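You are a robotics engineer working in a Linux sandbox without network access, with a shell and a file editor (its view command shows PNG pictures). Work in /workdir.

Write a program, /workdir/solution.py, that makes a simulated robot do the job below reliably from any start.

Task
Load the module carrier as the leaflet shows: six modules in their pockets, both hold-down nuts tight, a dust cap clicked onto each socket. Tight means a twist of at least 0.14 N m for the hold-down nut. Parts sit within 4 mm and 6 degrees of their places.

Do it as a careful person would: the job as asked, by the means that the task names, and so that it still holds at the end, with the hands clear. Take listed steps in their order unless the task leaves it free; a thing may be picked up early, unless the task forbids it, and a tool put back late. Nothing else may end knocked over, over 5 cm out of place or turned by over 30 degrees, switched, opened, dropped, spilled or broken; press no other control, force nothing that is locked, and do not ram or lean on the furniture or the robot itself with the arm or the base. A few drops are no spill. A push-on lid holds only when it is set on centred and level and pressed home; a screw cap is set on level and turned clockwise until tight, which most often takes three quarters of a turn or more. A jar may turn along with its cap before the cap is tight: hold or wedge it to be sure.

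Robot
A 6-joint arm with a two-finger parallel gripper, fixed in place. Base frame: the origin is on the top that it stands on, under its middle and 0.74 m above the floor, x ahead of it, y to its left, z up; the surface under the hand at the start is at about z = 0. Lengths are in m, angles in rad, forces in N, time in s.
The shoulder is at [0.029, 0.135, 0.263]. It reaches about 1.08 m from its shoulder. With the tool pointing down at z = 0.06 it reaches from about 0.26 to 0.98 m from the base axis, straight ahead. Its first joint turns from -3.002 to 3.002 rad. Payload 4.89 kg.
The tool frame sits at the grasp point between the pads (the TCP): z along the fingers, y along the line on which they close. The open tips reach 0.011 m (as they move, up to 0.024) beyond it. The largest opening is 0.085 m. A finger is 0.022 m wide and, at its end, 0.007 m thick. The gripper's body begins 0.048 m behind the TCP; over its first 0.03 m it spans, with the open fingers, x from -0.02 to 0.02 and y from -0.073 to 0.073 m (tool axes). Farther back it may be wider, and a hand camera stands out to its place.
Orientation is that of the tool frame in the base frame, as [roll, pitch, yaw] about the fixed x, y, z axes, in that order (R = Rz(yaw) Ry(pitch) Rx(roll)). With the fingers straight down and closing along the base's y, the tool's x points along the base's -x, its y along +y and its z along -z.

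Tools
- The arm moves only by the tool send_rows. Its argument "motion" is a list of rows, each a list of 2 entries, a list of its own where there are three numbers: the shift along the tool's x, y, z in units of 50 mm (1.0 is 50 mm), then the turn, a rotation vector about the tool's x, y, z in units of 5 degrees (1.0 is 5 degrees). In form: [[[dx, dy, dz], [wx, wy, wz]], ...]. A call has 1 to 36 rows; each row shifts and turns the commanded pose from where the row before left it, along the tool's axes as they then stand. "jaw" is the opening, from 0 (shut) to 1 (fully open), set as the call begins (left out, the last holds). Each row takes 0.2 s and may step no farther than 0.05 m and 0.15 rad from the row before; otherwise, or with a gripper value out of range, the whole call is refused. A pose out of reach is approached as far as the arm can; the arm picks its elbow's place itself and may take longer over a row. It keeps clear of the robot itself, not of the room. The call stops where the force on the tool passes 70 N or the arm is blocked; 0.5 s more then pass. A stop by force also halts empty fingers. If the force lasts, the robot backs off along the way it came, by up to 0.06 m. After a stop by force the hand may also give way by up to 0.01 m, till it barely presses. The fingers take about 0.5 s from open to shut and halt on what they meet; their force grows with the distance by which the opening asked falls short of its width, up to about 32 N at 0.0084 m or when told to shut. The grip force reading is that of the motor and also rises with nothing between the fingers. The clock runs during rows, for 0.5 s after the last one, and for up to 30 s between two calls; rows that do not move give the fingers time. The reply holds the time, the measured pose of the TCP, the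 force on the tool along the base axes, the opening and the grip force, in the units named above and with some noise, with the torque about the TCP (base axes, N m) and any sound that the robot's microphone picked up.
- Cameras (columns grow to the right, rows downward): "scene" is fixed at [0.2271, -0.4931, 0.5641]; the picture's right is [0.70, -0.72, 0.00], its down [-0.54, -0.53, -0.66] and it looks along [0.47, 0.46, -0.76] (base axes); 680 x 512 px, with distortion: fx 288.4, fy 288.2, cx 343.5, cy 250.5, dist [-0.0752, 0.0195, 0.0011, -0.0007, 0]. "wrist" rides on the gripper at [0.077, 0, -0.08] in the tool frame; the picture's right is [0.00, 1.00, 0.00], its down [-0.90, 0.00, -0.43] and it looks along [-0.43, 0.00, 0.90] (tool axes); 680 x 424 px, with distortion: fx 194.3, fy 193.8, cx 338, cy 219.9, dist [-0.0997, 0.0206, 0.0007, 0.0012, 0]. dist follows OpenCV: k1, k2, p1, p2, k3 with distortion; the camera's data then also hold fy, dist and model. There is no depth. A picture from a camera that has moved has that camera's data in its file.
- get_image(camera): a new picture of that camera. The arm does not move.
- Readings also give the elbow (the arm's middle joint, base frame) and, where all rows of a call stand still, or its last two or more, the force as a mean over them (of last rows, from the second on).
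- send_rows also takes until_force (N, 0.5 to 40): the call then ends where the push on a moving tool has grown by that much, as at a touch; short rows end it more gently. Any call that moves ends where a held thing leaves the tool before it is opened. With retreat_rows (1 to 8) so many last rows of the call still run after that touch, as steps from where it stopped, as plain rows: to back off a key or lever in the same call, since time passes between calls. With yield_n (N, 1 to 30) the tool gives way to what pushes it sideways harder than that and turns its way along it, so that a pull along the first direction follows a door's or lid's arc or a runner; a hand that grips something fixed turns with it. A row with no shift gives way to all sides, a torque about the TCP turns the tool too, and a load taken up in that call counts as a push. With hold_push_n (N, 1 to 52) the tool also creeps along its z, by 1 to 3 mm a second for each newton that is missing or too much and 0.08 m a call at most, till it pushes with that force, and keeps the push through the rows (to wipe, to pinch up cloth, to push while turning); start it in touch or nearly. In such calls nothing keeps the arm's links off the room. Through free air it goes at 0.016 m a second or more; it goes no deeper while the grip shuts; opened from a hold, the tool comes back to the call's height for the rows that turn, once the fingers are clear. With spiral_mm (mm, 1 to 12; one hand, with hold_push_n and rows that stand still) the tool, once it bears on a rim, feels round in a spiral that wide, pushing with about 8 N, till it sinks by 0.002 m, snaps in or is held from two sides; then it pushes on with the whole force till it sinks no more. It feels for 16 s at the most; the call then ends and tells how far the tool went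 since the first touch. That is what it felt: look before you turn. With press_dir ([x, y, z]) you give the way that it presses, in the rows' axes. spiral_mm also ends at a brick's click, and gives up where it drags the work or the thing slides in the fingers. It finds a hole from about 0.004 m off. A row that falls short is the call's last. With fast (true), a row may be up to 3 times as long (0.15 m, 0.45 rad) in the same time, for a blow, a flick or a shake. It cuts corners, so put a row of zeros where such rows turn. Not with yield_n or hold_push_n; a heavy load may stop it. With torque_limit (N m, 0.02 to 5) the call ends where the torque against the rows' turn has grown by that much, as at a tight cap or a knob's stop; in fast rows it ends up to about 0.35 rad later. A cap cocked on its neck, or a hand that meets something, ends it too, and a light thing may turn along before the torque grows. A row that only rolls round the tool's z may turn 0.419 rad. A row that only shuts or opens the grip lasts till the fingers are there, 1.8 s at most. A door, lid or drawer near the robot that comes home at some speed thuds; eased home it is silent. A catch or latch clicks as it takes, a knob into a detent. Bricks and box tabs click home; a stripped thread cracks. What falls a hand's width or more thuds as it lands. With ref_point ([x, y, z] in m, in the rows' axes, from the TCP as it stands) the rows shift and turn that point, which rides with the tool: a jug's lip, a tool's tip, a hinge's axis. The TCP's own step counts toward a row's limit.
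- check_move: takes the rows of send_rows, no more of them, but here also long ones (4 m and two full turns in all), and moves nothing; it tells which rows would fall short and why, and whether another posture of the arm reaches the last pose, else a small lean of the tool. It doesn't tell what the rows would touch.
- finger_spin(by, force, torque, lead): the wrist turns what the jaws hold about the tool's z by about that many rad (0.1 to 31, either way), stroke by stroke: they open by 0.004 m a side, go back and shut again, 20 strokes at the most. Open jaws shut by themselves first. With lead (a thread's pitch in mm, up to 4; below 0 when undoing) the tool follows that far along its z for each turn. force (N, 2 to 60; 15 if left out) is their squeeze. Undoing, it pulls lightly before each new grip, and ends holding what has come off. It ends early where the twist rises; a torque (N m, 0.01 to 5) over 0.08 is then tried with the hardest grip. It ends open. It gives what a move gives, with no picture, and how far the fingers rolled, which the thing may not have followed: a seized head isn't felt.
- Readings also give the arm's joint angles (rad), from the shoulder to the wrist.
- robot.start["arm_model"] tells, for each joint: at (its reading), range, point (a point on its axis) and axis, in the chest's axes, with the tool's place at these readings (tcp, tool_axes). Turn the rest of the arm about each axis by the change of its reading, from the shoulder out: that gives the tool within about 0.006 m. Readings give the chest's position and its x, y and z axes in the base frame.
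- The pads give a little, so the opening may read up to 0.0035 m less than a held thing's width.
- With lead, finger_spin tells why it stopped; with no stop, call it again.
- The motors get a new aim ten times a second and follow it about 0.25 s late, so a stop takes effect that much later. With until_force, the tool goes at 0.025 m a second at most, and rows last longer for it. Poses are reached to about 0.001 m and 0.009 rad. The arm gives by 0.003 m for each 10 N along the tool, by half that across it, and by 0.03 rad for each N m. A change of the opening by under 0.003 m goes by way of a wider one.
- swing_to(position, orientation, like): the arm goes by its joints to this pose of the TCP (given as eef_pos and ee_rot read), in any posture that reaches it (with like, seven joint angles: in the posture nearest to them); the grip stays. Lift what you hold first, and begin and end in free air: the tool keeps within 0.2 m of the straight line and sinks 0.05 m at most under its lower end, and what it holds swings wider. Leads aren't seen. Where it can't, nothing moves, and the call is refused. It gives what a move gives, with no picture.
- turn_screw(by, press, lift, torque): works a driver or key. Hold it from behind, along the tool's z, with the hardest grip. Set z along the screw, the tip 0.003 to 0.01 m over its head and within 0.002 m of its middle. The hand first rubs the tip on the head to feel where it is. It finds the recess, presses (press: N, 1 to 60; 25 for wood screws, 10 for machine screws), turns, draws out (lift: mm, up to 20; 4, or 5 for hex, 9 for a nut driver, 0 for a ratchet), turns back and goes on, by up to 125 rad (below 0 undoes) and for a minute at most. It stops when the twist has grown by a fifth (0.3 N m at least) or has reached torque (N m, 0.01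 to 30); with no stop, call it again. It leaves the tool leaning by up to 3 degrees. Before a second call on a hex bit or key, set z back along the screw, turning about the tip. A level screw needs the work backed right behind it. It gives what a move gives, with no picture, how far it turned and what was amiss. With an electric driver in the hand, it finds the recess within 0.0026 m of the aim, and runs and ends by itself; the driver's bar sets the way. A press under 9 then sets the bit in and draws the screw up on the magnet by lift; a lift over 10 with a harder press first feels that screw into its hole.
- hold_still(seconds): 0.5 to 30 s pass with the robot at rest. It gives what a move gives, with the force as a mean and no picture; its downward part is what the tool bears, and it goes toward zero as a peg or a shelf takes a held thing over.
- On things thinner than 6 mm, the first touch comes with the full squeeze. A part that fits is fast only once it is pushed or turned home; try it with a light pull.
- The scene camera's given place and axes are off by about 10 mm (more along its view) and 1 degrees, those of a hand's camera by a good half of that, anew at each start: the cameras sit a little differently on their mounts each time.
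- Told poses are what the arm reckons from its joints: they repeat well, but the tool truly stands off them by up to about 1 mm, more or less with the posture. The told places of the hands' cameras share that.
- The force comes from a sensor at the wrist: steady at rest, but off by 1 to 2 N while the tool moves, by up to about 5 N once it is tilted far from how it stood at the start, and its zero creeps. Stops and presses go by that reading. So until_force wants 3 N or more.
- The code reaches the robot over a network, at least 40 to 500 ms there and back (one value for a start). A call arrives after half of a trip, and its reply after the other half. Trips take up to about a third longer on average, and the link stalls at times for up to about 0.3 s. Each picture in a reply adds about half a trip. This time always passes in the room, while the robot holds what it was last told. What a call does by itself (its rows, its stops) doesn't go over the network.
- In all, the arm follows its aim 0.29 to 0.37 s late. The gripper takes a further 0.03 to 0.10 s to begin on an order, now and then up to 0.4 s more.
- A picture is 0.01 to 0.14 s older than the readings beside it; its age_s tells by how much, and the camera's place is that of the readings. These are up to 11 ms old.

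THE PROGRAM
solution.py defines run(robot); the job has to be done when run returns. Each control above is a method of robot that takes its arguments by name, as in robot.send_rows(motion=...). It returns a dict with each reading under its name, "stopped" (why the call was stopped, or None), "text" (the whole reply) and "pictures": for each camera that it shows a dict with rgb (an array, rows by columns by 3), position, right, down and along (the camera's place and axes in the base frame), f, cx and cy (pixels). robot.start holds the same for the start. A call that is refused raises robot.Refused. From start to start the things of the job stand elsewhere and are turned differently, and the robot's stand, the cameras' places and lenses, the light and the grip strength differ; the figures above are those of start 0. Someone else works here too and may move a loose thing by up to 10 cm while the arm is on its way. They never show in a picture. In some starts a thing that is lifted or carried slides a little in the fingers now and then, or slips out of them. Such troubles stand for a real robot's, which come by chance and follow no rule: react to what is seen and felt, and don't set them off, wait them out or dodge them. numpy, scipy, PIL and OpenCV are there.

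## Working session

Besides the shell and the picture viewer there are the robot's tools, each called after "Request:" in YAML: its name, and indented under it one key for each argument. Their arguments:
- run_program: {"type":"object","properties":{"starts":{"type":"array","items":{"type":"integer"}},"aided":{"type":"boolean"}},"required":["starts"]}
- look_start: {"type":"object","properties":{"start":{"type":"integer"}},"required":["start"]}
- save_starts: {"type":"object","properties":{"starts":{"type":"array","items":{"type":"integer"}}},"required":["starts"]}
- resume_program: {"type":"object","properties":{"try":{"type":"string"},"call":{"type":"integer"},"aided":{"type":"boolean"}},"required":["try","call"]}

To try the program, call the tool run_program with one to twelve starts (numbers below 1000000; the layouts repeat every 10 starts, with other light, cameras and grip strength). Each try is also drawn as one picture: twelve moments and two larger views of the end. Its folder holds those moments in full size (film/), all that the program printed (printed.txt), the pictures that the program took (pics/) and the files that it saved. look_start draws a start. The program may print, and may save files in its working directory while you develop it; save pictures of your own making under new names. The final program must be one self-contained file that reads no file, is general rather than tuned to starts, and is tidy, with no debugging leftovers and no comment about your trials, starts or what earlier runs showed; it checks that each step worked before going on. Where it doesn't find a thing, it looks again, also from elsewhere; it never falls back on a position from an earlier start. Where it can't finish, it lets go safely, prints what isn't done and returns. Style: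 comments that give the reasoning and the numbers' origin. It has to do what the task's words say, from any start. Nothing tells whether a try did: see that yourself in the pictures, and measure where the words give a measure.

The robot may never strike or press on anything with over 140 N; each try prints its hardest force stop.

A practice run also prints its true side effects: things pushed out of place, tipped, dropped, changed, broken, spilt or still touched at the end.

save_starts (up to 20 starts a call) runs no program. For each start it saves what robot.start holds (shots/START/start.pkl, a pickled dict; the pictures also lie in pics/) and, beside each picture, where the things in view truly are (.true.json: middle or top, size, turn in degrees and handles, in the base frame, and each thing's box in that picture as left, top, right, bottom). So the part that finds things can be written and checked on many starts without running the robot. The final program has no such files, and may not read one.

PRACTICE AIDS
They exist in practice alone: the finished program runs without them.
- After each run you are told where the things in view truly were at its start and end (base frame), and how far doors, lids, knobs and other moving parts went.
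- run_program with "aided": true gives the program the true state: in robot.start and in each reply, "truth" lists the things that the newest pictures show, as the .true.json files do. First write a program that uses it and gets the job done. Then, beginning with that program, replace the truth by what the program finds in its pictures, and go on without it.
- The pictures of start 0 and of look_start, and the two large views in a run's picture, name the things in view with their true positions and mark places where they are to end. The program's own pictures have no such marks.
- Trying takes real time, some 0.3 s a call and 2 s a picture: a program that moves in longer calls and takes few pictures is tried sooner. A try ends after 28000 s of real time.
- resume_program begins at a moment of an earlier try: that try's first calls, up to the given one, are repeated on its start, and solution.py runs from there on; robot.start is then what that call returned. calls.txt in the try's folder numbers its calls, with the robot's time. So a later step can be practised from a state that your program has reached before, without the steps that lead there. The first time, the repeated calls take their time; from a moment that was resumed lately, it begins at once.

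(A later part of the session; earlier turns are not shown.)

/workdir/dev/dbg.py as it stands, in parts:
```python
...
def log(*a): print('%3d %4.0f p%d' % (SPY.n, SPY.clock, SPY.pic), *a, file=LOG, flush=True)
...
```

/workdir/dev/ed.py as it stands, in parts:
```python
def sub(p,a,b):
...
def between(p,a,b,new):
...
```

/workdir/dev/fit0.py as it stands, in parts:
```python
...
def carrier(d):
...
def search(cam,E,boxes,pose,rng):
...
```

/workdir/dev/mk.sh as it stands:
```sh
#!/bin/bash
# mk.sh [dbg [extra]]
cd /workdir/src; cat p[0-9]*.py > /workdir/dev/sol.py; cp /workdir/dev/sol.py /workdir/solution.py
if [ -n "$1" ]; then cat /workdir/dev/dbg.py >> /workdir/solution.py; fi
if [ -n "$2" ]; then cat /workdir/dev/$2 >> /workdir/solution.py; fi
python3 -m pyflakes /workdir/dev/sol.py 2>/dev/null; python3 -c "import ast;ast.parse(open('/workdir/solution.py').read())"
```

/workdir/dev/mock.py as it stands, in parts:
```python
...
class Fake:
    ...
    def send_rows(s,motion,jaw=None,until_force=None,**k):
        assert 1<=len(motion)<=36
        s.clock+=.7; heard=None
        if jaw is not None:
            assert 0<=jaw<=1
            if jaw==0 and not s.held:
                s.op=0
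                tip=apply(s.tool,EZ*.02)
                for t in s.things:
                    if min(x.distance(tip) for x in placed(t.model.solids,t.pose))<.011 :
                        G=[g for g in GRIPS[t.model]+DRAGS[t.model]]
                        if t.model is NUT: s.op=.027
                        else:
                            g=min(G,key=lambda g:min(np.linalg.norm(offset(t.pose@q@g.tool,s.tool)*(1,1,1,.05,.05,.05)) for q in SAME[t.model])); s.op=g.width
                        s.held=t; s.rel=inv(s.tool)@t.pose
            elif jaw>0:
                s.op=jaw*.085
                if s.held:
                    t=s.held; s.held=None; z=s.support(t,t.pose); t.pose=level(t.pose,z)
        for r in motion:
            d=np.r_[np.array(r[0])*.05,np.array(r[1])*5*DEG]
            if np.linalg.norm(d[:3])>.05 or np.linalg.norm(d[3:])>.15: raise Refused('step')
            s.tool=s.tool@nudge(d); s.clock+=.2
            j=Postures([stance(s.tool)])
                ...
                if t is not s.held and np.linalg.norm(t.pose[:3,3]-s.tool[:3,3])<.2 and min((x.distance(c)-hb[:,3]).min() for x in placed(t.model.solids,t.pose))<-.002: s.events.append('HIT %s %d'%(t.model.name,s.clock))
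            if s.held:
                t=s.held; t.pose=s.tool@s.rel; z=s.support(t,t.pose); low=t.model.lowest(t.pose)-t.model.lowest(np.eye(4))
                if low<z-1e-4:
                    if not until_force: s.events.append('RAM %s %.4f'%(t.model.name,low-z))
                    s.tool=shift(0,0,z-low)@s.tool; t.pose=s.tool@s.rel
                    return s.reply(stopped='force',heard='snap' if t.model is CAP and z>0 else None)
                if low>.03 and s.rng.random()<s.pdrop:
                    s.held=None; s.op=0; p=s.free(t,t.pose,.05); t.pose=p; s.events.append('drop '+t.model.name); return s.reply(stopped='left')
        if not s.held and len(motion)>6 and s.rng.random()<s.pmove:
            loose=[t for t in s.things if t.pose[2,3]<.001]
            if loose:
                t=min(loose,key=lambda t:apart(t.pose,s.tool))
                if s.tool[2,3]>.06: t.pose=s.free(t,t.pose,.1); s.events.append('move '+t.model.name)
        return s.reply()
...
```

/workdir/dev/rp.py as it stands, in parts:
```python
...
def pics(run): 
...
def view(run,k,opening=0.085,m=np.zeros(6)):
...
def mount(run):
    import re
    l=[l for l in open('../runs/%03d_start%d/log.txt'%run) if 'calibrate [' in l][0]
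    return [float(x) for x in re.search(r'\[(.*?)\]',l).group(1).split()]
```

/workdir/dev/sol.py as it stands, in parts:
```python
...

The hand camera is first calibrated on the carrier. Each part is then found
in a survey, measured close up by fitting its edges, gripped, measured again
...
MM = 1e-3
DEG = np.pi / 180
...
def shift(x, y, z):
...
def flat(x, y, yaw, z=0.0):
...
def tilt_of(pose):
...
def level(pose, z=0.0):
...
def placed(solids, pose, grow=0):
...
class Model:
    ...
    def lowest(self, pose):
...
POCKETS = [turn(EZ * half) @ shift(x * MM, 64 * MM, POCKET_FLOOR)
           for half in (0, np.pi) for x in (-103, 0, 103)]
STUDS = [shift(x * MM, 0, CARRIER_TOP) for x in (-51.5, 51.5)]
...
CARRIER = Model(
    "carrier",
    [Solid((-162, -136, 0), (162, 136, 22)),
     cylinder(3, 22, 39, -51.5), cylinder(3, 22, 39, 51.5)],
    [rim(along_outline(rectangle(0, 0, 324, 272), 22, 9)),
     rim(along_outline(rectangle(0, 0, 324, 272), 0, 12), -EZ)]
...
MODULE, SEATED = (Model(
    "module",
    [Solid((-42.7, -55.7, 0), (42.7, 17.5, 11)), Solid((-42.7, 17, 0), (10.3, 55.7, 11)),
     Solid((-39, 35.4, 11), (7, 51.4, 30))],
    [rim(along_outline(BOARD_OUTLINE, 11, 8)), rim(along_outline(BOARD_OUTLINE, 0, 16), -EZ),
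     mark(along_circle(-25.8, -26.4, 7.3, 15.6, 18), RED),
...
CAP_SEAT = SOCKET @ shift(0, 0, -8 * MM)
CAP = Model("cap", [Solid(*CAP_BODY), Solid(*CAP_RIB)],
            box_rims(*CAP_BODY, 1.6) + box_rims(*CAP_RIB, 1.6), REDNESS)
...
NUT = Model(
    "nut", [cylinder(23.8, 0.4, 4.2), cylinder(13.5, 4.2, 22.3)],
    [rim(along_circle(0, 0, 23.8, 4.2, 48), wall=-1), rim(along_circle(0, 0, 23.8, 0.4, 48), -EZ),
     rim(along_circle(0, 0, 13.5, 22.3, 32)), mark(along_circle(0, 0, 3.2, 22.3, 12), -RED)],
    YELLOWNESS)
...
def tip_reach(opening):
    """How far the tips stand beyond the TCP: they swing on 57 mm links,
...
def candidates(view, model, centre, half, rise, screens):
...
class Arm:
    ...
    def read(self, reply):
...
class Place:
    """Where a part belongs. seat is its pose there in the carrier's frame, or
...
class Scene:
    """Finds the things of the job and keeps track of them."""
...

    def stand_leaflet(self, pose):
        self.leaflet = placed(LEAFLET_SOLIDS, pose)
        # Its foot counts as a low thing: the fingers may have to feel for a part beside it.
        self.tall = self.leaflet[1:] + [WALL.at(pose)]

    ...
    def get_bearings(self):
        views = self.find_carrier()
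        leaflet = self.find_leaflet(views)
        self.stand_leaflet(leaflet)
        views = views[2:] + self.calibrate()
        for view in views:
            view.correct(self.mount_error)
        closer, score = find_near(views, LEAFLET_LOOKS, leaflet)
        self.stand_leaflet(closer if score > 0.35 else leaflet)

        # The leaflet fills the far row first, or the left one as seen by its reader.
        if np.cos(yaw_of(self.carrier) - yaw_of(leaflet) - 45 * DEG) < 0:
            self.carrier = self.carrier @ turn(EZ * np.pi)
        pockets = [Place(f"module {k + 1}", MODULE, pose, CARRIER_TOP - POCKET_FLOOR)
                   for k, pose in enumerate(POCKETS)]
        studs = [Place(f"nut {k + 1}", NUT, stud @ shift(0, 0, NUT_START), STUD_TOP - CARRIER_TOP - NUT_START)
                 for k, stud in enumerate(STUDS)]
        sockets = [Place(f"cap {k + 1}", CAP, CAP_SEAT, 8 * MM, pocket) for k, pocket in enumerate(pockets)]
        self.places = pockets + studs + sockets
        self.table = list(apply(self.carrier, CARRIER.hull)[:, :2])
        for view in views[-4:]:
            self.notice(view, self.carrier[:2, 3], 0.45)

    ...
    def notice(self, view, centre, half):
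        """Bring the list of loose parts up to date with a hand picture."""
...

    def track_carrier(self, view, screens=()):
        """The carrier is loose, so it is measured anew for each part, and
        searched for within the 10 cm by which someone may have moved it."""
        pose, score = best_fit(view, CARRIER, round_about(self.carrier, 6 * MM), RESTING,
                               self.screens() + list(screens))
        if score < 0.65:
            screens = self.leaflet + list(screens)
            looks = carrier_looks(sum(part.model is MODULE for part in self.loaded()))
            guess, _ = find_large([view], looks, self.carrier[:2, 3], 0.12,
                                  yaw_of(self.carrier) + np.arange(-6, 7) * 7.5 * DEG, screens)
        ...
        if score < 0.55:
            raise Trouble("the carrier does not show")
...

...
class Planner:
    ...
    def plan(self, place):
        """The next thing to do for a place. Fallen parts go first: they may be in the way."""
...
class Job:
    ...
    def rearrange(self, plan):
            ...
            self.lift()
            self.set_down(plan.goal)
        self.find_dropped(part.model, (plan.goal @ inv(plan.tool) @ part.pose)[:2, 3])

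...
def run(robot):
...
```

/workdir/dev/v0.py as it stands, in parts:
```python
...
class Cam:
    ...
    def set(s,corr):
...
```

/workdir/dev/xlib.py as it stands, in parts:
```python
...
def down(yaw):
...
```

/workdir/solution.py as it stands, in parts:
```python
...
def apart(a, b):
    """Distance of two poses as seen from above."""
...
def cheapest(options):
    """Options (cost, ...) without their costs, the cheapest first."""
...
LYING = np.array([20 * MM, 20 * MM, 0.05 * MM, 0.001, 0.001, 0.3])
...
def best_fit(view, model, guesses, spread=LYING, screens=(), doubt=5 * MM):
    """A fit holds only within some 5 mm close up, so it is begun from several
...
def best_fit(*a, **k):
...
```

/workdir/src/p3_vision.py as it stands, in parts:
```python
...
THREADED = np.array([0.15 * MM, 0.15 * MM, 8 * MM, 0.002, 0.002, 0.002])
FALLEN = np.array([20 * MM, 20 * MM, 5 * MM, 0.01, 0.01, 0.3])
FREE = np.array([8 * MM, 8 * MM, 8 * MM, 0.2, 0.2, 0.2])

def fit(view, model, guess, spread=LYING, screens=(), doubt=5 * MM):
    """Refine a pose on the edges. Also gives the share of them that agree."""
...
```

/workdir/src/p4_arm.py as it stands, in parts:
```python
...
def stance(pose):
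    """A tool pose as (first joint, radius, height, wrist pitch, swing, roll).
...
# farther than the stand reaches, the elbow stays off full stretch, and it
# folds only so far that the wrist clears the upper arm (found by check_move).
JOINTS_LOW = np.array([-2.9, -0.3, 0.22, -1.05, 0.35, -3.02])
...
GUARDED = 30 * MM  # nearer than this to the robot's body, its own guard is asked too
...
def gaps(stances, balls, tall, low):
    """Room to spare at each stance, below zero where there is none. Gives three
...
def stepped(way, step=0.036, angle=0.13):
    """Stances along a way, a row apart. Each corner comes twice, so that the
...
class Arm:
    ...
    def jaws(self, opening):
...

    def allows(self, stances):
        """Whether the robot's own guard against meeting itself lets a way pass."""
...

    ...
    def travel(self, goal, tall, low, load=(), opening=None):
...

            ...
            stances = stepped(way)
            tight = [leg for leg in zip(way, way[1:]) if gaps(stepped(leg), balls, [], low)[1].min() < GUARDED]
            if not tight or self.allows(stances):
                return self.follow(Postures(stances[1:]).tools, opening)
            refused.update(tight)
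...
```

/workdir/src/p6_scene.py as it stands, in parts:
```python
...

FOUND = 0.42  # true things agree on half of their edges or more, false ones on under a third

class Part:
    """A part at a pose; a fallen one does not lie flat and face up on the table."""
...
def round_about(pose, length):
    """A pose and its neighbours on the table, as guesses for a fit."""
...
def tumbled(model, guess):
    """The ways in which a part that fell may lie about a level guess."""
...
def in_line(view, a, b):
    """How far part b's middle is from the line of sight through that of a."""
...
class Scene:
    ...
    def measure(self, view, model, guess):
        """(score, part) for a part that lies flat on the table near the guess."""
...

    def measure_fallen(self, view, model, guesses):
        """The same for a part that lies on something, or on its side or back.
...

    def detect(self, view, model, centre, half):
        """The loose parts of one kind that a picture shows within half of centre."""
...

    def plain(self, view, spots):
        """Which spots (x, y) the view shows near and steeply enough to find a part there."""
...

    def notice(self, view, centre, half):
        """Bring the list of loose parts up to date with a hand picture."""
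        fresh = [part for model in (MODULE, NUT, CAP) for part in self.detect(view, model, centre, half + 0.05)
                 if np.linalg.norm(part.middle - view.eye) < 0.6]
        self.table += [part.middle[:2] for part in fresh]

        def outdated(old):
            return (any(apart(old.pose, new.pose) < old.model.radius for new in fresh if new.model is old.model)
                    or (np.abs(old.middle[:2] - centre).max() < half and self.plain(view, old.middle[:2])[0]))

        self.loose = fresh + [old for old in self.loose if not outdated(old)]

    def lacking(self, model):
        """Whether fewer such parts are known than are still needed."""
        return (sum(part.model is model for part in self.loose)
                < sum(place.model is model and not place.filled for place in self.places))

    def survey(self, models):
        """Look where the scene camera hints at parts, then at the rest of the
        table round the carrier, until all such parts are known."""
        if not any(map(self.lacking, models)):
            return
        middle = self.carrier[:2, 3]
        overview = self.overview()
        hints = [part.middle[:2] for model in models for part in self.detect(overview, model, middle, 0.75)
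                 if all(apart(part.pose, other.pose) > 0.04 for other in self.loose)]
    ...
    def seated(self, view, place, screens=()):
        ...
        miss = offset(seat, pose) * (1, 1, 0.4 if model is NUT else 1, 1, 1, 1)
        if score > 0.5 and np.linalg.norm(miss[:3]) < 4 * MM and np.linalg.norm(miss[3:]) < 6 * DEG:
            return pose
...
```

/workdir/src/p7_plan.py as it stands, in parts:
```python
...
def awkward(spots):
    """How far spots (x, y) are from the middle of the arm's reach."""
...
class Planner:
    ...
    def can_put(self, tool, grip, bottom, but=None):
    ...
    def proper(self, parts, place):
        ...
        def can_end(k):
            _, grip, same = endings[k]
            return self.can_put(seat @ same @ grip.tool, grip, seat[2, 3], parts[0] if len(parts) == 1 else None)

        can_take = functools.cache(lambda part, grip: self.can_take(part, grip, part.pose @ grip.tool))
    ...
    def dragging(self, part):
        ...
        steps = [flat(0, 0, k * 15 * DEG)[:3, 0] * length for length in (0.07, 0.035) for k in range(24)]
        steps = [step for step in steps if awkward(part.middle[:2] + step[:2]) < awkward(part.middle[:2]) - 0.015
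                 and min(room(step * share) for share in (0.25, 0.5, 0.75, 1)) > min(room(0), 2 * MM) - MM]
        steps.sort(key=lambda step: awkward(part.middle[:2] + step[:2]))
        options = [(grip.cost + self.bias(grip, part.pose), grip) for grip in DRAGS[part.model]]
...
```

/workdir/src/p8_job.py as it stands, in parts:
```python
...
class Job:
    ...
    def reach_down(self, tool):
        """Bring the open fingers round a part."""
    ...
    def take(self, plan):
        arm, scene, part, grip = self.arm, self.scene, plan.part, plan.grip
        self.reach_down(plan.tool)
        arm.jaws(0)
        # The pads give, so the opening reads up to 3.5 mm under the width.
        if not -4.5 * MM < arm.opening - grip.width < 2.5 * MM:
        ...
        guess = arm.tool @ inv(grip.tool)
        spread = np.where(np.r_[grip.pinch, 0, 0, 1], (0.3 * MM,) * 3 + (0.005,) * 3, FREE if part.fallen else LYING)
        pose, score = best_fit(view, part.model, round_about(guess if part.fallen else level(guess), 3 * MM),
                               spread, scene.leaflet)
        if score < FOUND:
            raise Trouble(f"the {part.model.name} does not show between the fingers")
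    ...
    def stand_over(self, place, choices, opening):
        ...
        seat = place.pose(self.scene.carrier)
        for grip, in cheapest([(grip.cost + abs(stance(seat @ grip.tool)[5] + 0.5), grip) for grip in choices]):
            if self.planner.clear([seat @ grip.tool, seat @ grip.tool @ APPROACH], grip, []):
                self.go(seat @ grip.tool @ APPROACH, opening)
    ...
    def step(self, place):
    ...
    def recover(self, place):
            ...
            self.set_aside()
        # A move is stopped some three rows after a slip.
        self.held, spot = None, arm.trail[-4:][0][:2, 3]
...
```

```bash
cd /workdir/dev; cat > /tmp/e.py <<'E'
import sys; sys.path.insert(0,'/workdir/dev')
from ed import *
between('p6_scene.py','    def detect(self, view, model, centre, half):','    def plain(self, view, spots):','''    def detect_fallen(self, view, model, centre, half, screens, rivals):
        """(score, part) for what may be fallen parts. rivals are those found flat: from
        afar a fallen fit can mimic them, so only a poor one close by is challenged."""
        options = []
        for rise in (0, 20 * MM):
            for guess in candidates(view, model, centre, half, rise, screens):
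                distance = np.linalg.norm(guess[:3, 3] - view.eye)
                scores = [score for score, part in rivals
                          if in_line(view, Part(model, guess), part) < 0.4 * model.radius]
                if (distance < 0.2 and max(scores) < 0.8) if scores else (distance < 0.45 and self.lacking(model)):
                    options.append(self.measure_fallen(view, model, tumbled(model, guess)))
        return options

    def detect(self, view, model, centre, half):
        """The loose parts of one kind that a picture shows within half of centre."""
        loaded = [part for part in self.loaded() if part.model is model]
        screens = self.leaflet + [solid for part in loaded for solid in placed(model.solids, part.pose)]
        known = [part for part in self.loose
                 if part.model is model and np.abs(part.middle[:2] - centre).max() < half]
        guesses = [part.pose for part in known if not part.fallen]
        options = [self.measure(view, model, guess)
                   for guess in guesses + candidates(view, model, centre, half, 0, screens)]
        if model in self.dropped:
            rivals = [option for option in options if option[0] > FOUND] + [(0, part) for part in known]
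            options += self.detect_fallen(view, model, centre, half, screens, rivals)
            options += [self.measure_fallen(view, model, [part.pose]) for part in known if part.fallen]
        found = []
        for score, part in sorted(options, key=lambda option: -option[0]):
            if (score > FOUND and all(in_line(view, part, other) > 8 * MM for other in loaded)
                    and all(in_line(view, part, other) > 0.4 * model.radius for other in found)):
                found.append(part)
        return found

''')
sub('p6_scene.py','''        if score > 0.5 and np.linalg.norm(miss[:3])''','''        # A hand with a cap hides much of a module; a bare socket can pass for 0.4 of a cap.
        if score > (FOUND if model is SEATED else 0.5) and np.linalg.norm(miss[:3])''')
sub('p4_arm.py','''    def allows(self, stances):''','''    def pinch(self, width):
        """Grip with full force, which comes 8.4 mm short of a part's width. Told to shut,
        fingers that find nothing would swing their tips into the table."""
        self.jaws(max(width - 10 * MM, 0))

    def allows(self, stances):''')
sub('p8_job.py','''        self.reach_down(plan.tool)
        arm.jaws(0)
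        # The pads give''','''        self.reach_down(plan.tool)
        arm.pinch(grip.width)
        # The pads give''')
sub('p8_job.py','''        arm.jaws(0)
        if arm.opening < 3 * MM:''','''        arm.pinch(plan.grip.width)
        if arm.opening < plan.grip.width - 3 * MM:
            # Taken askew, it turns square to the pads, and is narrower then.
            arm.rise(tip_reach(0.02) - tip_reach(arm.opening))
            arm.jaws(0)
        if arm.opening < 3 * MM:''')
E
python3 /tmp/e.py; cat ed.py; grep -h 'take held' ../runs/019*/log.txt | awk '{print $NF}' | sort | uniq -c | sort -k2 | tr '\n' ' '
```

```text
def sub(p,a,b):
    p='/workdir/src/'+p; s=open(p).read(); assert s.count(a)==1,(p,a,s.count(a)); open(p,'w').write(s.replace(a,b))
def between(p,a,b,new):
    p='/workdir/src/'+p; s=open(p).read(); assert s.count(a)==1,(p,a,s.count(a)); i=s.index(a); j=s.index(b,i) if b else len(s); open(p,'w').write(s[:i]+new+s[j:])
      2 0.0159       1 0.0160       4 0.0161       6 0.0216       1 0.0247       2 0.0248       3 0.0252       1 0.0254       1 0.0257       2 0.0259       1 0.0260       2 0.0261       5 0.0264       1 0.0265       2 0.0267       4 0.0268       2 0.0269       6 0.0459      45 0.0460      12 0.0461      17 0.0515      53 0.0516 
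```

```bash
cd /workdir/dev; python3 - <<'E'
import sys; sys.path.insert(0,'/workdir/dev')
from ed import *
sub('p6_scene.py','(distance < 0.2 and max(scores) < 0.8)','(distance < 0.24 and max(scores) < 0.8)')
E
./mk.sh; cat > t29.py <<'E'
"""replay all notice calls of a run in order, with filled places taken from the log"""
import sys,re,time
from rp import *
import sol
def replay(run):
    L=open('../runs/%03d_start%d/log.txt'%run).read().split('\n'); m=mount(run)
    class A: opening=.085
    sc=Scene(A()); sc.mount_error=np.array(m)*1e-3
    def pose(l):
        x=re.search(r'\((\S+) (\S+) (\S+) y(\S+) t',l).groups(); return flat(float(x[0]),float(x[1]),float(x[3])*DEG)
    centre=None; op=.085
    for l in L:
        w=l.split()
        if len(w)<4: continue
        k=int(w[2][1:]) if w[2][1:].isdigit() else 0
        if w[3]=='stand_leaflet': sc.stand_leaflet(pose(l)@shift(0,-.0965,0))
        if w[3]=='calibrate':
            sc.carrier=pose(l)
            pockets=[Place(f"module {k + 1}", MODULE, p, 0) for k,p in enumerate(POCKETS)]
            sc.places=pockets+[Place(f"nut {k + 1}", NUT, s,0) for k,s in enumerate(STUDS)]+[Place(f"cap {k + 1}", CAP, CAP_SEAT,0,p) for k,p in enumerate(pockets)]
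        if w[3]=='track_carrier': sc.carrier=pose(l)
        if w[3]=='survey' and not sc.loose:
            M={'m':MODULE,'c':CAP,'n':NUT}
            first=k; sc.dropped=set()
            for j in range(max(3,k-8),k+1):
                if 'wrist' in pics(run)[j-1]: sc.notice(view(run,j,.085,m),sc.carrier[:2,3],.6)
        if w[3]=='step': [p for p in sc.places if p.name==' '.join(w[5:7])][0].filled=True
        if w[3]=='plan': centre=pose(l)[:2,3]; op=min(.085,int(re.search(r' w(\d+)',l).group(1))*1e-3+.012); last=(w[5],centre); half=.16
        if w[3]=='take' or (w[3]=='stop' and 0): sc.loose=[p for p in sc.loose if not(p.model.name==last[0] and np.linalg.norm(p.pose[:2,3]-last[1])<.02)]
        if w[3] in('INJECT','set_down') or 'left the tool' in l:
            sc.loose=[p for p in sc.loose if not(p.model.name==last[0] and np.linalg.norm(p.pose[:2,3]-last[1])<.02)]
            sc.dropped.add({'module':MODULE,'cap':CAP,'nut':NUT}[last[0]]); centre=None
        if w[3]=='notice' and sc.loose is not None and sc.dropped|set(sc.loose):
            v=view(run,k,.085 if centre is None else op,m)
            c=centre
            if c is None or np.linalg.norm(c-v.tool[:2,3])>.12: c=(v.tool[:3,3]-v.tool[:3,2]*v.tool[2,3]/v.tool[2,2])[:2]; half=.2
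            if not sc.dropped: sc.notice(v,c,half); continue
            sc.notice(v,c,half)
            F=[p for p in sc.loose if p.fallen]
            if F or 'FALLEN' in l: print(run[1],k,'old',w[4],re.findall(r'FALLEN \((\S+ \S+) \S+ \S+ (\S+)\)err.*?truetilt (\d+)',l),'| new',''.join(sorted(p.model.name[0] for p in sc.loose)),['%s %.3f %.3f t%.0f'%(p.model.name,*p.pose[:2,3],tilt_of(p.pose)/DEG) for p in F],flush=True)
for a in sys.argv[1:]: replay(tuple(map(int,a.split(','))))
E
(timeout 570 python3 t29.py 19,56 19,54 19,53 > /tmp/a.txt 2>&1 &); timeout 570 python3 t29.py 19,55 19,58 > /tmp/b.txt 2>&1; sleep 20; cat /tmp/a.txt /tmp/b.txt | cut -c1-200 | awk '{k=$1; n[k]++; if (n[k]<=22) print}'
```

```text
56 19 old ccccccmmmmmmnn [('0.8505 0.3839', 't9.4', '0')] | new ccccccmmmmmmnn []
56 21 old ccccccmmmmmmnn [('0.8793 0.3807', 't1.6', '0')] | new ccccccmmmmmmnn []
56 60 old cccccccmnn [('0.5559 0.1840', 't7.1', '0')] | new cccccccnn []
56 63 old cccccccnn [('0.6647 0.1842', 't0.1', '0')] | new cccccccnn ['nut 0.665 0.184 t0']
56 64 old cccccccnn [('0.6634 0.1842', 't0.2', '0')] | new cccccccnn ['nut 0.663 0.184 t0']
56 69 old ccccccmnn [('0.7878 0.2351', 't4.7', '0'), ('0.6796 0.1941', 't2.9', '2')] | new ccccccnn ['nut 0.680 0.194 t3']
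56 70 old ccccccmnn [('0.7880 0.2333', 't4.3', '0'), ('0.6796 0.1943', 't2.9', '2')] | new ccccccnn ['nut 0.680 0.194 t3']
56 71 old ccccccmnn [('0.7880 0.2333', 't4.3', '0')] | new ccccccnn []
56 72 old ccccccmnn [('0.7880 0.2333', 't4.3', '0')] | new ccccccnn []
56 79 old ccccccmn [('0.7880 0.2333', 't4.3', '0')] | new ccccccn []
56 86 old ccccccm [('0.7880 0.2333', 't4.3', '0')] | new cccccc []
56 89 old cccccc [('0.7615 0.2648', 't148.5', '148'), ('0.4629 0.0991', 't159.1', '0')] | new cccccc ['cap 0.762 0.265 t149', 'cap 0.463 0.099 t159']
56 90 old cccccc [('0.7640 0.2614', 't139.8', '148'), ('0.4629 0.0991', 't159.1', '0')] | new cccccc ['cap 0.764 0.261 t140', 'cap 0.463 0.099 t159']
56 91 old cccccc [('0.6461 0.4108', 't130.1', '130'), ('0.4629 0.0991', 't159.1', '0')] | new cccccc ['cap 0.646 0.411 t130', 'cap 0.463 0.099 t159']
56 92 old cccccc [('0.6449 0.4106', 't130.5', '130'), ('0.4629 0.0991', 't159.1', '0')] | new cccccc ['cap 0.645 0.411 t130', 'cap 0.463 0.099 t159']
56 93 old cccccc [('0.6250 0.4108', 't86.6', '90'), ('0.4629 0.0991', 't159.1', '0')] | new cccccc ['cap 0.625 0.411 t87', 'cap 0.463 0.099 t159']
56 94 old cccccc [('0.6259 0.4115', 't86.7', '90'), ('0.4629 0.0991', 't159.1', '0')] | new cccccc ['cap 0.614 0.410 t90', 'cap 0.463 0.099 t159']
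56 95 old cccccc [('0.6009 0.4224', 't18.1', '0'), ('0.4629 0.0991', 't159.1', '0')] | new cccccc ['cap 0.601 0.423 t18', 'cap 0.463 0.099 t159']
56 96 old cccccc [('0.4629 0.0991', 't159.1', '0')] | new cccccc ['cap 0.463 0.099 t159']
56 97 old ccccccc [('0.4572 0.0973', 't161.0', '0')] | new ccccccc ['cap 0.458 0.094 t159']
56 99 old cccccc [('0.4055 0.2038', 't18.1', '0')] | new cccccc []
56 101 old cccccc [('0.4041 0.2030', 't17.9', '0')] | new cccccc []
54 40 old ccccccmnn [('0.3355 0.0880', 't0.5', '0')] | new ccccccmnn ['module 0.335 0.088 t1']
54 41 old ccccccmnn [('0.3363 0.0880', 't0.7', '0')] | new ccccccmnn ['module 0.336 0.088 t1']
54 61 old ccccccm [('0.4725 -0.1018', 't5.6', '0')] | new cccccc []
54 66 old cccccm [('0.4725 -0.1018', 't5.6', '0')] | new ccccc []
54 68 old cccccm [('0.4174 -0.1691', 't17.0', '0'), ('0.4725 -0.1018', 't5.6', '0')] | new ccccc ['cap 0.417 -0.169 t17']
54 69 old cccccm [('0.4727 -0.0998', 't6.2', '0'), ('0.4170 -0.1700', 't20.8', '0')] | new ccccc ['cap 0.415 -0.169 t9']
54 70 old cccccm [('0.4727 -0.0998', 't6.2', '0')] | new ccccc []
54 71 old cccccm [('0.4727 -0.0998', 't6.2', '0')] | new ccccc []
54 74 old cccccm [('0.6186 -0.0032', 't0.3', '6'), ('0.4727 -0.0998', 't6.2', '0')] | new ccccc ['cap 0.619 -0.003 t0']
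54 75 old cccccm [('0.6183 -0.0038', 't0.3', '6'), ('0.4727 -0.0998', 't6.2', '0')] | new ccccc ['cap 0.618 -0.004 t180']
54 76 old cccccm [('0.6448 -0.0907', 't17.3', '0'), ('0.4727 -0.0998', 't6.2', '0')] | new ccccc ['cap 0.645 -0.091 t17']
54 77 old cccccm [('0.4727 -0.0998', 't6.2', '0')] | new ccccc []
54 80 old cccccm [('0.5366 0.0602', 't130.0', '136'), ('0.4727 -0.0998', 't6.2', '0')] | new ccccc ['cap 0.537 0.060 t130']
54 81 old cccccm [('0.5436 0.0716', 't129.8', '136'), ('0.4727 -0.0998', 't6.2', '0')] | new ccccc ['cap 0.544 0.072 t130']
54 82 old cccccm [('0.5436 0.0722', 't129.8', '136'), ('0.4727 -0.0998', 't6.2', '0')] | new ccccc ['cap 0.544 0.072 t130']
54 83 old ccccccm [('0.6577 -0.1091', 't18.7', '0'), ('0.4727 -0.0998', 't6.2', '0')] | new ccccc []
54 84 old ccccccm [('0.4727 -0.0998', 't6.2', '0')] | new ccccc []
54 89 old cccccm [('0.5828 -0.3633', 't89.9', '0'), ('0.4727 -0.0998', 't6.2', '0')] | new cccc []
54 90 old cccccm [('0.5867 -0.3654', 't87.4', '0'), ('0.4727 -0.0998', 't6.2', '0')] | new cccc []
54 91 old ccccm [('0.4727 -0.0998', 't6.2', '0')] | new cccc []
54 92 old ccccm [('0.4727 -0.0998', 't6.2', '0')] | new cccc []
54 97 old cccm [('0.4727 -0.0998', 't6.2', '0')] | new ccc []
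55 73 old ccccc [('0.3738 -0.4861', 't22.9', '11')] | new ccccc ['cap 0.369 -0.485 t157']
55 74 old cccccm [('0.3942 -0.4167', 't18.0', '0'), ('0.3732 -0.4855', 't24.2', '11')] | new ccccc ['cap 0.369 -0.486 t156']
55 75 old cccccm [('0.3956 -0.4172', 't16.6', '0'), ('0.3732 -0.4853', 't24.2', '11')] | new ccccc ['cap 0.373 -0.486 t16']
55 76 old cccccm [('0.2778 -0.5189', 't11.2', '0'), ('0.3714 -0.4857', 't0.1', '3')] | new ccccc ['cap 0.371 -0.485 t180']
55 77 old ccccc [('0.3702 -0.4827', 't0.0', '3')] | new ccccc ['cap 0.370 -0.483 t0']
55 84 old ccccc [('0.2554 -0.8893', 't151.5', '0')] | new cccc []
55 86 old ccccc [('0.2544 -0.8885', 't157.9', '0')] | new cccc []
55 88 old cccc [('0.2663 -0.8913', 't106.3', '0')] | new cccc []
55 90 old ccccc [('0.2574 -0.8866', 't154.7', '0')] | new cccc []
55 91 old ccccc [('0.2574 -0.8866', 't154.7', '0')] | new cccc []
55 93 old cccc [('0.2664 -0.8913', 't106.3', '0')] | new cccc []
55 95 old cccc [('0.2665 -0.8912', 't106.4', '0')] | new cccc []
55 97 old cccc [('0.2659 -0.8923', 't103.8', '0')] | new cccc []
55 100 old ccccc [('0.2568 -0.8861', 't154.6', '0')] | new cccc []
55 102 old cccc [('0.2655 -0.8920', 't103.4', '0')] | new cccc []
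55 104 old ccccc [('0.2567 -0.8864', 't154.7', '0')] | new cccc []
55 106 old cccc [('0.2608 -0.8851', 't127.4', '0')] | new cccc []
55 107 old ccccc [('0.2608 -0.8851', 't127.4', '0')] | new cccc []
55 109 old cccc [('0.2658 -0.8920', 't103.6', '0')] | new cccc []
55 111 old ccccc [('0.2578 -0.8864', 't154.6', '0')] | new cccc []
55 113 old ccccc [('0.2546 -0.8882', 't157.7', '0')] | new cccc []
55 116 old cccc [('0.2661 -0.8911', 't106.2', '0')] | new cccc []
58 52 old cccccccnn [('0.4946 -0.3661', 't179.9', '180')] | new cccccccnn ['nut 0.494 -0.366 t180']
58 53 old ccccccnn [('0.4953 -0.3691', 't131.4', '180')] | new ccccccnn ['nut 0.495 -0.369 t131']
58 54 old ccccccnn [('0.4966 -0.3681', 't134.1', '180')] | new ccccccnn ['nut 0.497 -0.368 t134']
58 64 old ccccccn [('0.4944 -0.3657', 't180.0', '180')] | new ccccccn ['nut 0.494 -0.366 t180']
58 65 old ccccccn [('0.4949 -0.3659', 't179.9', '180')] | new ccccccn ['nut 0.495 -0.366 t180']
58 66 old ccccccn [('0.5001 -0.3848', 't179.9', '180')] | new ccccccn ['nut 0.500 -0.385 t180']
58 67 old ccccccn [('0.4986 -0.3864', 't178.8', '180')] | new ccccccn ['nut 0.499 -0.386 t179']
58 68 old ccccccn [('0.5155 -0.3679', 't179.9', '180')] | new ccccccn ['nut 0.515 -0.368 t180']
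58 69 old ccccccn [('0.5151 -0.3681', 't179.9', '180')] | new ccccccn ['nut 0.515 -0.368 t180']
58 70 old ccccccn [('0.5007 -0.3848', 't179.9', '180')] | new ccccccn ['nut 0.501 -0.385 t180']
58 71 old ccccccn [('0.5009 -0.3872', 't179.5', '180')] | new ccccccn ['nut 0.501 -0.387 t179']
58 72 old ccccccn [('0.5046 -0.4027', 't119.2', '118')] | new ccccccn ['nut 0.505 -0.403 t119']
58 73 old ccccccn [('0.5041 -0.4024', 't119.4', '118')] | new ccccccn ['nut 0.504 -0.402 t119']
58 93 old ccccc [('0.3782 -0.1808', 't0.1', '11')] | new ccccc ['cap 0.378 -0.181 t0']
58 94 old ccccc [('0.3785 -0.1812', 't0.2', '11')] | new ccccc ['cap 0.379 -0.181 t8']
58 95 old ccccc [('0.5166 -0.0531', 't15.1', '0')] | new ccccc ['cap 0.517 -0.053 t15']
58 96 old cccccc [('0.7300 -0.2568', 't86.0', '0')] | new ccccc []
58 101 old cccccc [('0.7490 -0.2854', 't109.0', '0')] | new cccccc []
58 103 old cccccc [('0.7566 -0.2912', 't90.9', '0')] | new cccccc []
58 110 old ccccc [('0.7372 -0.3023', 't131.1', '0')] | new ccccc ['cap 0.737 -0.302 t130']
58 112 old ccccc [('0.7416 -0.2969', 't97.3', '0')] | new ccccc ['cap 0.741 -0.299 t133']
58 113 old cccc [] | new ccccc ['cap 0.740 -0.303 t133']
```

```bash
cd /workdir/dev; cat > /tmp/e.py <<'E'
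import sys; sys.path.insert(0,'/workdir/dev')
from ed import *
between('p6_scene.py','    def measure_fallen(self, view, model, guesses):','    def detect_fallen(','''    def propped(self, view, part):
        """Whether there is something beside or under a part that it could lie on."""
        others = [other for other in self.loose if in_line(view, part, other) > 0.4 * part.model.radius]
        solids = placed(CARRIER.solids, self.carrier) + self.leaflet + [
            solid for other in others for solid in placed(other.model.solids, other.pose)]
        return any(solid.distance(np.r_[part.middle[:2], 0.01]) < part.model.radius for solid in solids)

    def measure_fallen(self, view, model, guesses):
        """The same for a part that lies on its side or back, or, where something can
        prop it, any way. With more freedom any fit is better, so the score is marked down."""
        propped = self.propped(view, Part(model, guesses[0]))
        if not propped and (model is MODULE or model.lowest(guesses[0]) > 5 * MM):
            return 0, None
        spread = FREE if model is MODULE else PROPPED if propped else FALLEN
        found = sorted((fit(view, model, guess, spread, self.leaflet) for guess in guesses),
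                       key=lambda result: -result[1])
        if propped:
            found += [fit(view, model, pose, FREE, self.leaflet, 3 * MM) for pose, _ in found[:2]]
        score, pose = max(((score - 0.1 if model.lowest(pose) > -6 * MM else 0, pose)
                           for pose, score in found), key=lambda result: result[0])
        if tilt_of(pose) < 4 * DEG and pose[2, 3] < 4 * MM:
            return self.measure(view, model, level(pose))
        return score, Part(model, pose, fallen=True)

''')
sub('p3_vision.py','''FALLEN = np.array([20 * MM, 20 * MM, 5 * MM, 0.01, 0.01, 0.3])
''','''FALLEN = np.array([20 * MM, 20 * MM, 0.3 * MM, 0.01, 0.01, 0.3])
PROPPED = np.array([20 * MM, 20 * MM, 5 * MM, 0.01, 0.01, 0.3])
''')
E
python3 /tmp/e.py; ./mk.sh
(timeout 570 python3 t29.py 19,56 19,54 19,53 > /tmp/a.txt 2>&1 &); timeout 570 python3 t29.py 19,55 19,58 19,51 19,52 19,57 19,59 > /tmp/b.txt 2>&1; sleep 5; cat /tmp/a.txt /tmp/b.txt | python3 -c "
import sys,re
for l in sys.stdin:
    if '| new' not in l: print(l.rstrip()); continue
    a,b=l.split('| new'); old=eval(a[a.index('['):]); w=a.split()
    real=[(o[0][:5],o[1],o[2]) for o in old if o[2]!='0']
    if real or '[]' not in b: print(w[0],w[1],real,b.strip())
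" | cut -c1-150
```

```text
56 63 [] cccccccnn ['nut 0.665 0.184 t0']
56 64 [] cccccccnn ['nut 0.663 0.184 t0']
56 69 [('0.679', 't2.9', '2')] ccccccnn ['nut 0.680 0.194 t3']
56 70 [('0.679', 't2.9', '2')] ccccccnn ['nut 0.680 0.194 t3']
56 89 [('0.761', 't148.5', '148')] cccccc ['cap 0.762 0.265 t149']
56 90 [('0.764', 't139.8', '148')] cccccc ['cap 0.764 0.261 t140']
56 91 [('0.646', 't130.1', '130')] cccccc ['cap 0.646 0.411 t130']
56 92 [('0.644', 't130.5', '130')] cccccc ['cap 0.645 0.411 t130']
56 93 [('0.625', 't86.6', '90')] cccccc ['cap 0.625 0.411 t90']
56 94 [('0.625', 't86.7', '90')] cccccc ['cap 0.615 0.410 t90']
54 40 [] ccccccmnn ['module 0.335 0.088 t1']
54 41 [] ccccccmnn ['module 0.336 0.088 t1']
54 74 [('0.618', 't0.3', '6')] ccccc ['cap 0.619 -0.003 t0']
54 75 [('0.618', 't0.3', '6')] ccccc ['cap 0.618 -0.004 t180']
54 80 [('0.536', 't130.0', '136')] ccccc ['cap 0.537 0.060 t130']
54 81 [('0.543', 't129.8', '136')] ccccc ['cap 0.544 0.072 t130']
54 82 [('0.543', 't129.8', '136')] ccccc ['cap 0.544 0.072 t130']
54 83 [] ccccc ['cap 0.572 -0.341 t167']
54 84 [] ccccc ['cap 0.572 -0.341 t167']
53 42 [] cccccmnn ['module 0.296 -0.178 t2']
53 43 [] cccccmnn ['module 0.296 -0.177 t1']
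53 74 [('0.401', 't164.7', '144')] ccccc ['cap 0.403 -0.292 t140']
53 75 [('0.400', 't140.7', '144')] cccccc ['cap 0.401 -0.297 t141', 'cap 0.413 -0.262 t141']
53 76 [('0.410', 't132.7', '130')] cccccc ['cap 0.411 -0.510 t130', 'cap 0.413 -0.262 t141']
53 77 [('0.409', 't128.0', '130')] cccccc ['cap 0.409 -0.511 t130', 'cap 0.413 -0.262 t141']
53 78 [] cccccc ['cap 0.413 -0.262 t141']
53 79 [] cccccc ['cap 0.413 -0.262 t141']
53 80 [] cccccc ['cap 0.413 -0.262 t141']
53 85 [] ccccc ['cap 0.413 -0.262 t141']
53 90 [] cccc ['cap 0.413 -0.262 t141']
53 91 [] cccc ['cap 0.413 -0.262 t141']
53 96 [] ccc ['cap 0.413 -0.262 t141']
53 101 [] cc ['cap 0.413 -0.262 t141']
53 103 [('0.267', 't130.3', '130')] cc ['cap 0.268 -0.484 t130', 'cap 0.413 -0.262 t141']
53 104 [('0.267', 't130.7', '130')] cc ['cap 0.268 -0.484 t130', 'cap 0.413 -0.262 t141']
53 105 [] cc ['cap 0.413 -0.262 t141']
53 106 [('0.269', 't90.9', '90')] cc ['cap 0.268 -0.498 t89', 'cap 0.413 -0.262 t141']
53 107 [('0.268', 't91.0', '90')] cc ['cap 0.268 -0.498 t88', 'cap 0.413 -0.262 t141']
53 108 [] cc ['cap 0.413 -0.262 t141']
53 109 [('0.278', 't90.3', '90')] cc ['cap 0.278 -0.521 t90', 'cap 0.413 -0.262 t141']
53 110 [('0.280', 't90.3', '90')] cc ['cap 0.280 -0.521 t90', 'cap 0.413 -0.262 t141']
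53 111 [] cc ['cap 0.413 -0.262 t141']
53 112 [] cc ['cap 0.413 -0.262 t141']Traceback (most recent call last):
  File "<string>", line 5, in <module>
    a,b=l.split('| new'); old=eval(a[a.index('['):]); w=a.split()
                                     ~~~~~~~^^^^^
ValueError: substring not found
```

```bash
cd /workdir/dev; cat > /tmp/e.py <<'E'
import sys; sys.path.insert(0,'/workdir/dev')
from ed import *
sub('p6_scene.py','''        others = [other for other in self.loose if in_line(view, part, other) > 0.4 * part.model.radius]
''','''        others = [other for other in self.loose
                  if other.model is not part.model or in_line(view, part, other) > part.model.radius]
''')
between('p6_scene.py','        self.loose = fresh + [old for old in self.loose if not outdated(old)]','    def survey(self, models):','''        self.loose = fresh + [old for old in self.loose if not outdated(old)]
        # There are no spare parts, so the weakest fallen ones beyond the need are illusions.
        for part in self.loose[::-1]:
            if part.fallen and self.surplus(part.model) > 0:
                self.loose.remove(part)

    def surplus(self, model):
        """How many more such parts are known than are still needed."""
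        return (sum(part.model is model for part in self.loose)
                - sum(place.model is model and not place.filled for place in self.places))

    def lacking(self, model):
        return self.surplus(model) < 0

''')
E
python3 /tmp/e.py; ./mk.sh
cat > /tmp/flt.py <<'E'
import sys,re
for l in sys.stdin:
    if '| new' not in l or '[' not in l.split('| new')[0]: print(l.rstrip()); continue
    a,b=l.split('| new'); old=eval(a[a.index('['):]); w=a.split()
    real=[(o[0][:5],o[1],o[2]) for o in old if o[2]!='0']
    if (bool(real))!=('[]' not in b) or b.count(',')>0: print(w[0],w[1],real,b.strip())
E
(timeout 570 python3 t29.py 19,56 19,54 19,53 19,57 > /tmp/a.txt 2>&1 &); timeout 570 python3 t29.py 19,55 19,58 19,51 19,52 19,59 > /tmp/b.txt 2>&1; sleep 45; cat /tmp/a.txt /tmp/b.txt | python3 /tmp/flt.py | cut -c1-150
```

```text
Still running in the background as job /tmp/bash_jobs.1000/b79ea2bbf930 (pid 6510).
```

```bash
cat /tmp/bash_jobs.1000/b79ea2bbf930/stdout; cd /workdir; awk 'length>110{n++} length>100{m++} END{print NR, m, n}' solution.py; awk 'length>110{print FILENAME": "FNR": "length}' src/p*.py
```

```text
56 63 [] cccccccnn ['nut 0.665 0.184 t0']
56 64 [] cccccccnn ['nut 0.663 0.184 t0']
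54 40 [] ccccccmnn ['module 0.335 0.088 t1']
54 41 [] ccccccmnn ['module 0.336 0.088 t1']
54 83 [] ccccc ['cap 0.560 -0.358 t90']
54 84 [] ccccc ['cap 0.560 -0.358 t90']
53 42 [] cccccmnn ['module 0.296 -0.178 t2']
53 43 [] cccccmnn ['module 0.296 -0.177 t1']
57 63 [] ccccccn ['nut 0.241 -0.425 t177']
57 64 [] ccccccn ['nut 0.242 -0.426 t179']
55 78 [] ccccc ['cap 0.285 -0.884 t179']
55 79 [] ccccc ['cap 0.285 -0.884 t179']
55 84 [] cccc ['cap 0.285 -0.884 t179']
58 141 [] cc ['cap 0.521 -0.337 t11']
52 19 [] ccccccmmmmmmnn ['module 0.470 0.023 t1']
52 20 [] ccccccmmmmmmnn ['module 0.469 0.022 t2']
52 93 [] cc ['cap 0.507 -0.346 t11']
1893 46 9
src/p4_arm.py: 277: 111
src/p6_scene.py: 242: 116
src/p6_scene.py: 275: 111
src/p6_scene.py: 280: 112
src/p6_scene.py: 350: 132
src/p7_plan.py: 88: 113
src/p7_plan.py: 117: 113
src/p8_job.py: 75: 117
src/p8_job.py: 204: 112
```

```bash
cd /workdir/dev; cat > /tmp/e.py <<'E'
import sys,glob; sys.path.insert(0,'/workdir/dev')
from ed import *
sub('p4_arm.py','''            tight = [leg for leg in zip(way, way[1:]) if gaps(stepped(leg), balls, [], low)[1].min() < GUARDED]
''','''            tight = [leg for leg in zip(way, way[1:])
                     if gaps(stepped(leg), balls, [], low)[1].min() < GUARDED]
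''')
sub('p6_scene.py','''                if (distance < 0.24 and max(scores) < 0.8) if scores else (distance < 0.45 and self.lacking(model)):
''','''                challenged = scores and max(scores) < 0.8 and distance < 0.24
                if challenged or (not scores and self.lacking(model) and distance < 0.45):
''')
sub('p6_scene.py','''        fresh = [part for model in (MODULE, NUT, CAP) for part in self.detect(view, model, centre, half + 0.05)
                 if np.linalg.norm(part.middle - view.eye) < 0.6]
''','''        fresh = [part for model in (MODULE, NUT, CAP)
                 for part in self.detect(view, model, centre, half + 0.05)
                 if np.linalg.norm(part.middle - view.eye) < 0.6]
''')
sub('p6_scene.py','''            return (any(apart(old.pose, new.pose) < old.model.radius for new in fresh if new.model is old.model)
                    or (np.abs(old.middle[:2] - centre).max() < half and self.plain(view, old.middle[:2])[0]))
''','''            spot = old.middle[:2]
            renewed = any(new.model is old.model and apart(old.pose, new.pose) < old.model.radius
                          for new in fresh)
            return renewed or (np.abs(spot - centre).max() < half and self.plain(view, spot)[0])
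''')
sub('p6_scene.py','''        if score > (FOUND if model is SEATED else 0.5) and np.linalg.norm(miss[:3]) < 4 * MM and np.linalg.norm(miss[3:]) < 6 * DEG:
''','''        shows = score > (FOUND if model is SEATED else 0.5)
        if shows and np.linalg.norm(miss[:3]) < 4 * MM and np.linalg.norm(miss[3:]) < 6 * DEG:
''')
sub('p6_scene.py','''FOUND = 0.42  # true things agree on half of their edges or more, false ones on under a third''',
'''FOUND = 0.42  # the share of edges that has to agree; chance alone gives up to a third''')
sub('p7_plan.py','''            return self.can_put(seat @ same @ grip.tool, grip, seat[2, 3], parts[0] if len(parts) == 1 else None)
''','''            itself = parts[0] if len(parts) == 1 else None  # a fallen part may lie in its own place
            return self.can_put(seat @ same @ grip.tool, grip, seat[2, 3], itself)
''')
sub('p7_plan.py','''        steps = [step for step in steps if awkward(part.middle[:2] + step[:2]) < awkward(part.middle[:2]) - 0.015
                 and''','''        steps = [step for step in steps
                 if awkward(part.middle[:2] + step[:2]) < awkward(part.middle[:2]) - 0.015
                 and''')
sub('p8_job.py','''        spread = np.where(np.r_[grip.pinch, 0, 0, 1], (0.3 * MM,) * 3 + (0.005,) * 3, FREE if part.fallen else LYING)
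        pose, score = best_fit(view, part.model, round_about(guess if part.fallen else level(guess), 3 * MM),
                               spread, scene.leaflet)
''','''        guess, spread = (guess, FREE) if part.fallen else (level(guess), LYING)
        spread = np.where(np.r_[grip.pinch, 0, 0, 1], (0.3 * MM,) * 3 + (0.005,) * 3, spread)
        pose, score = best_fit(view, part.model, round_about(guess, 3 * MM), spread, scene.leaflet)
''')
sub('p8_job.py','''        for grip, in cheapest([(grip.cost + abs(stance(seat @ grip.tool)[5] + 0.5), grip) for grip in choices]):
''','''        options = [(grip.cost + abs(stance(seat @ grip.tool)[5] + 0.5), grip) for grip in choices]
        for grip, in cheapest(options):
''')
sub('p8_job.py','''        # A move is stopped some three rows after a slip.''','''        # With the arm's lag and that of the stop, a move ends some three rows after a slip.''')
sub('p4_arm.py','''# folds only so far that the wrist clears the upper arm (found by check_move).''','''# folds only so far that the wrist clears the upper arm, as check_move has it.''')
for i,f in enumerate(sorted(glob.glob('/workdir/src/p[0-9]*.py'))):
    s=open(f).read().strip('\n')+'\n'
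    open(f,'w').write(('\n\n' if i else '')+s)
E
python3 /tmp/e.py; ./mk.sh; python3 -m pycodestyle --max-line-length=110 ../solution.py 2>&1 | head; awk 'length>110{print FNR": "length}' ../solution.py; timeout 500 python3 mock.py 0.03 0.004 10 13 16 17 28 | grep '##' | cut -c1-200
```

```text
python3.13: No module named pycodestyle
## 0 10 14 clock 158 pics 27 cpu 3 HIT module 52 HIT module 53 HIT module 54 put:m-8 HIT module 66 HIT module 67 put:m8 HIT module 82 HIT module 83 put:m-15 HIT module 98 HIT module 99 HIT module 112 
## 3 13 14 clock 159 pics 26 cpu 3 move module HIT module 53 HIT module 54 put:m8 HIT module 67 HIT module 68 put:m-8 HIT module 80 HIT module 81 HIT module 82 put:m15 HIT module 94 HIT module 95 HIT 
## 6 16 14 clock 217 pics 42 cpu 28 move module HIT module 117 HIT module 118 put:m8 HIT module 130 HIT module 131 HIT module 132 put:m-8 HIT module 144 HIT module 145 HIT module 146 put:m-15 HIT modu
## 7 17 14 clock 167 pics 28 cpu 3 move module put:m-8 HIT module 65 HIT module 66 put:m-15 HIT module 79 HIT module 80 put:m-22 HIT module 93 HIT module 94 HIT module 107 HIT module 108 HIT module 10
## 8 28 14 clock 157 pics 26 cpu 3 HIT module 51 HIT module 52 HIT module 53 put:m-8 HIT module 65 HIT module 66 HIT module 67 put:m-15 HIT module 79 HIT module 80 HIT module 81 HIT module 93 HIT modu
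```

```bash
cd /workdir/dev; python3 - <<'E'
s=open('mock.py').read()
s=s.replace("if jaw==0 and not s.held:\n                s.op=0","shut=jaw==0 or (len(motion)==1 and jaw*.085<s.op-.015); s.asked=jaw*.085\n            if shut and not s.held:\n                s.op=jaw*.085").replace("elif jaw>0:","elif not shut:").replace("s.held=None; s.op=0; p=","s.held=None; s.op=s.asked; p=")
open('mock.py','w').write(s)
E
timeout 500 python3 mock.py 0.03 0.004 10 13 16 17 28 | grep '##' | cut -c1-200; ./mk.sh dbg
```

```text
## 0 10 14 clock 912 pics 107 cpu 11 put:m-30 move cap drop cap put:c8
## 3 13 14 clock 885 pics 101 cpu 17 move module drop module put:m-8 put:m8 put:m22 park:m22 drop cap put:c-8
## 6 16 14 clock 892 pics 111 cpu 37 move module put:m-8 park:m38 put:m-30 put:n15 move cap put:c8 drop cap
## 7 17 14 clock 929 pics 112 cpu 14 move module put:m-8 put:m8 drop module put:m15 park:m60 drop nut put:c-8 drop cap put:c8 move cap
## 8 28 14 clock 865 pics 102 cpu 17 put:m22 drop nut put:n8 move cap drop cap put:c-8
```

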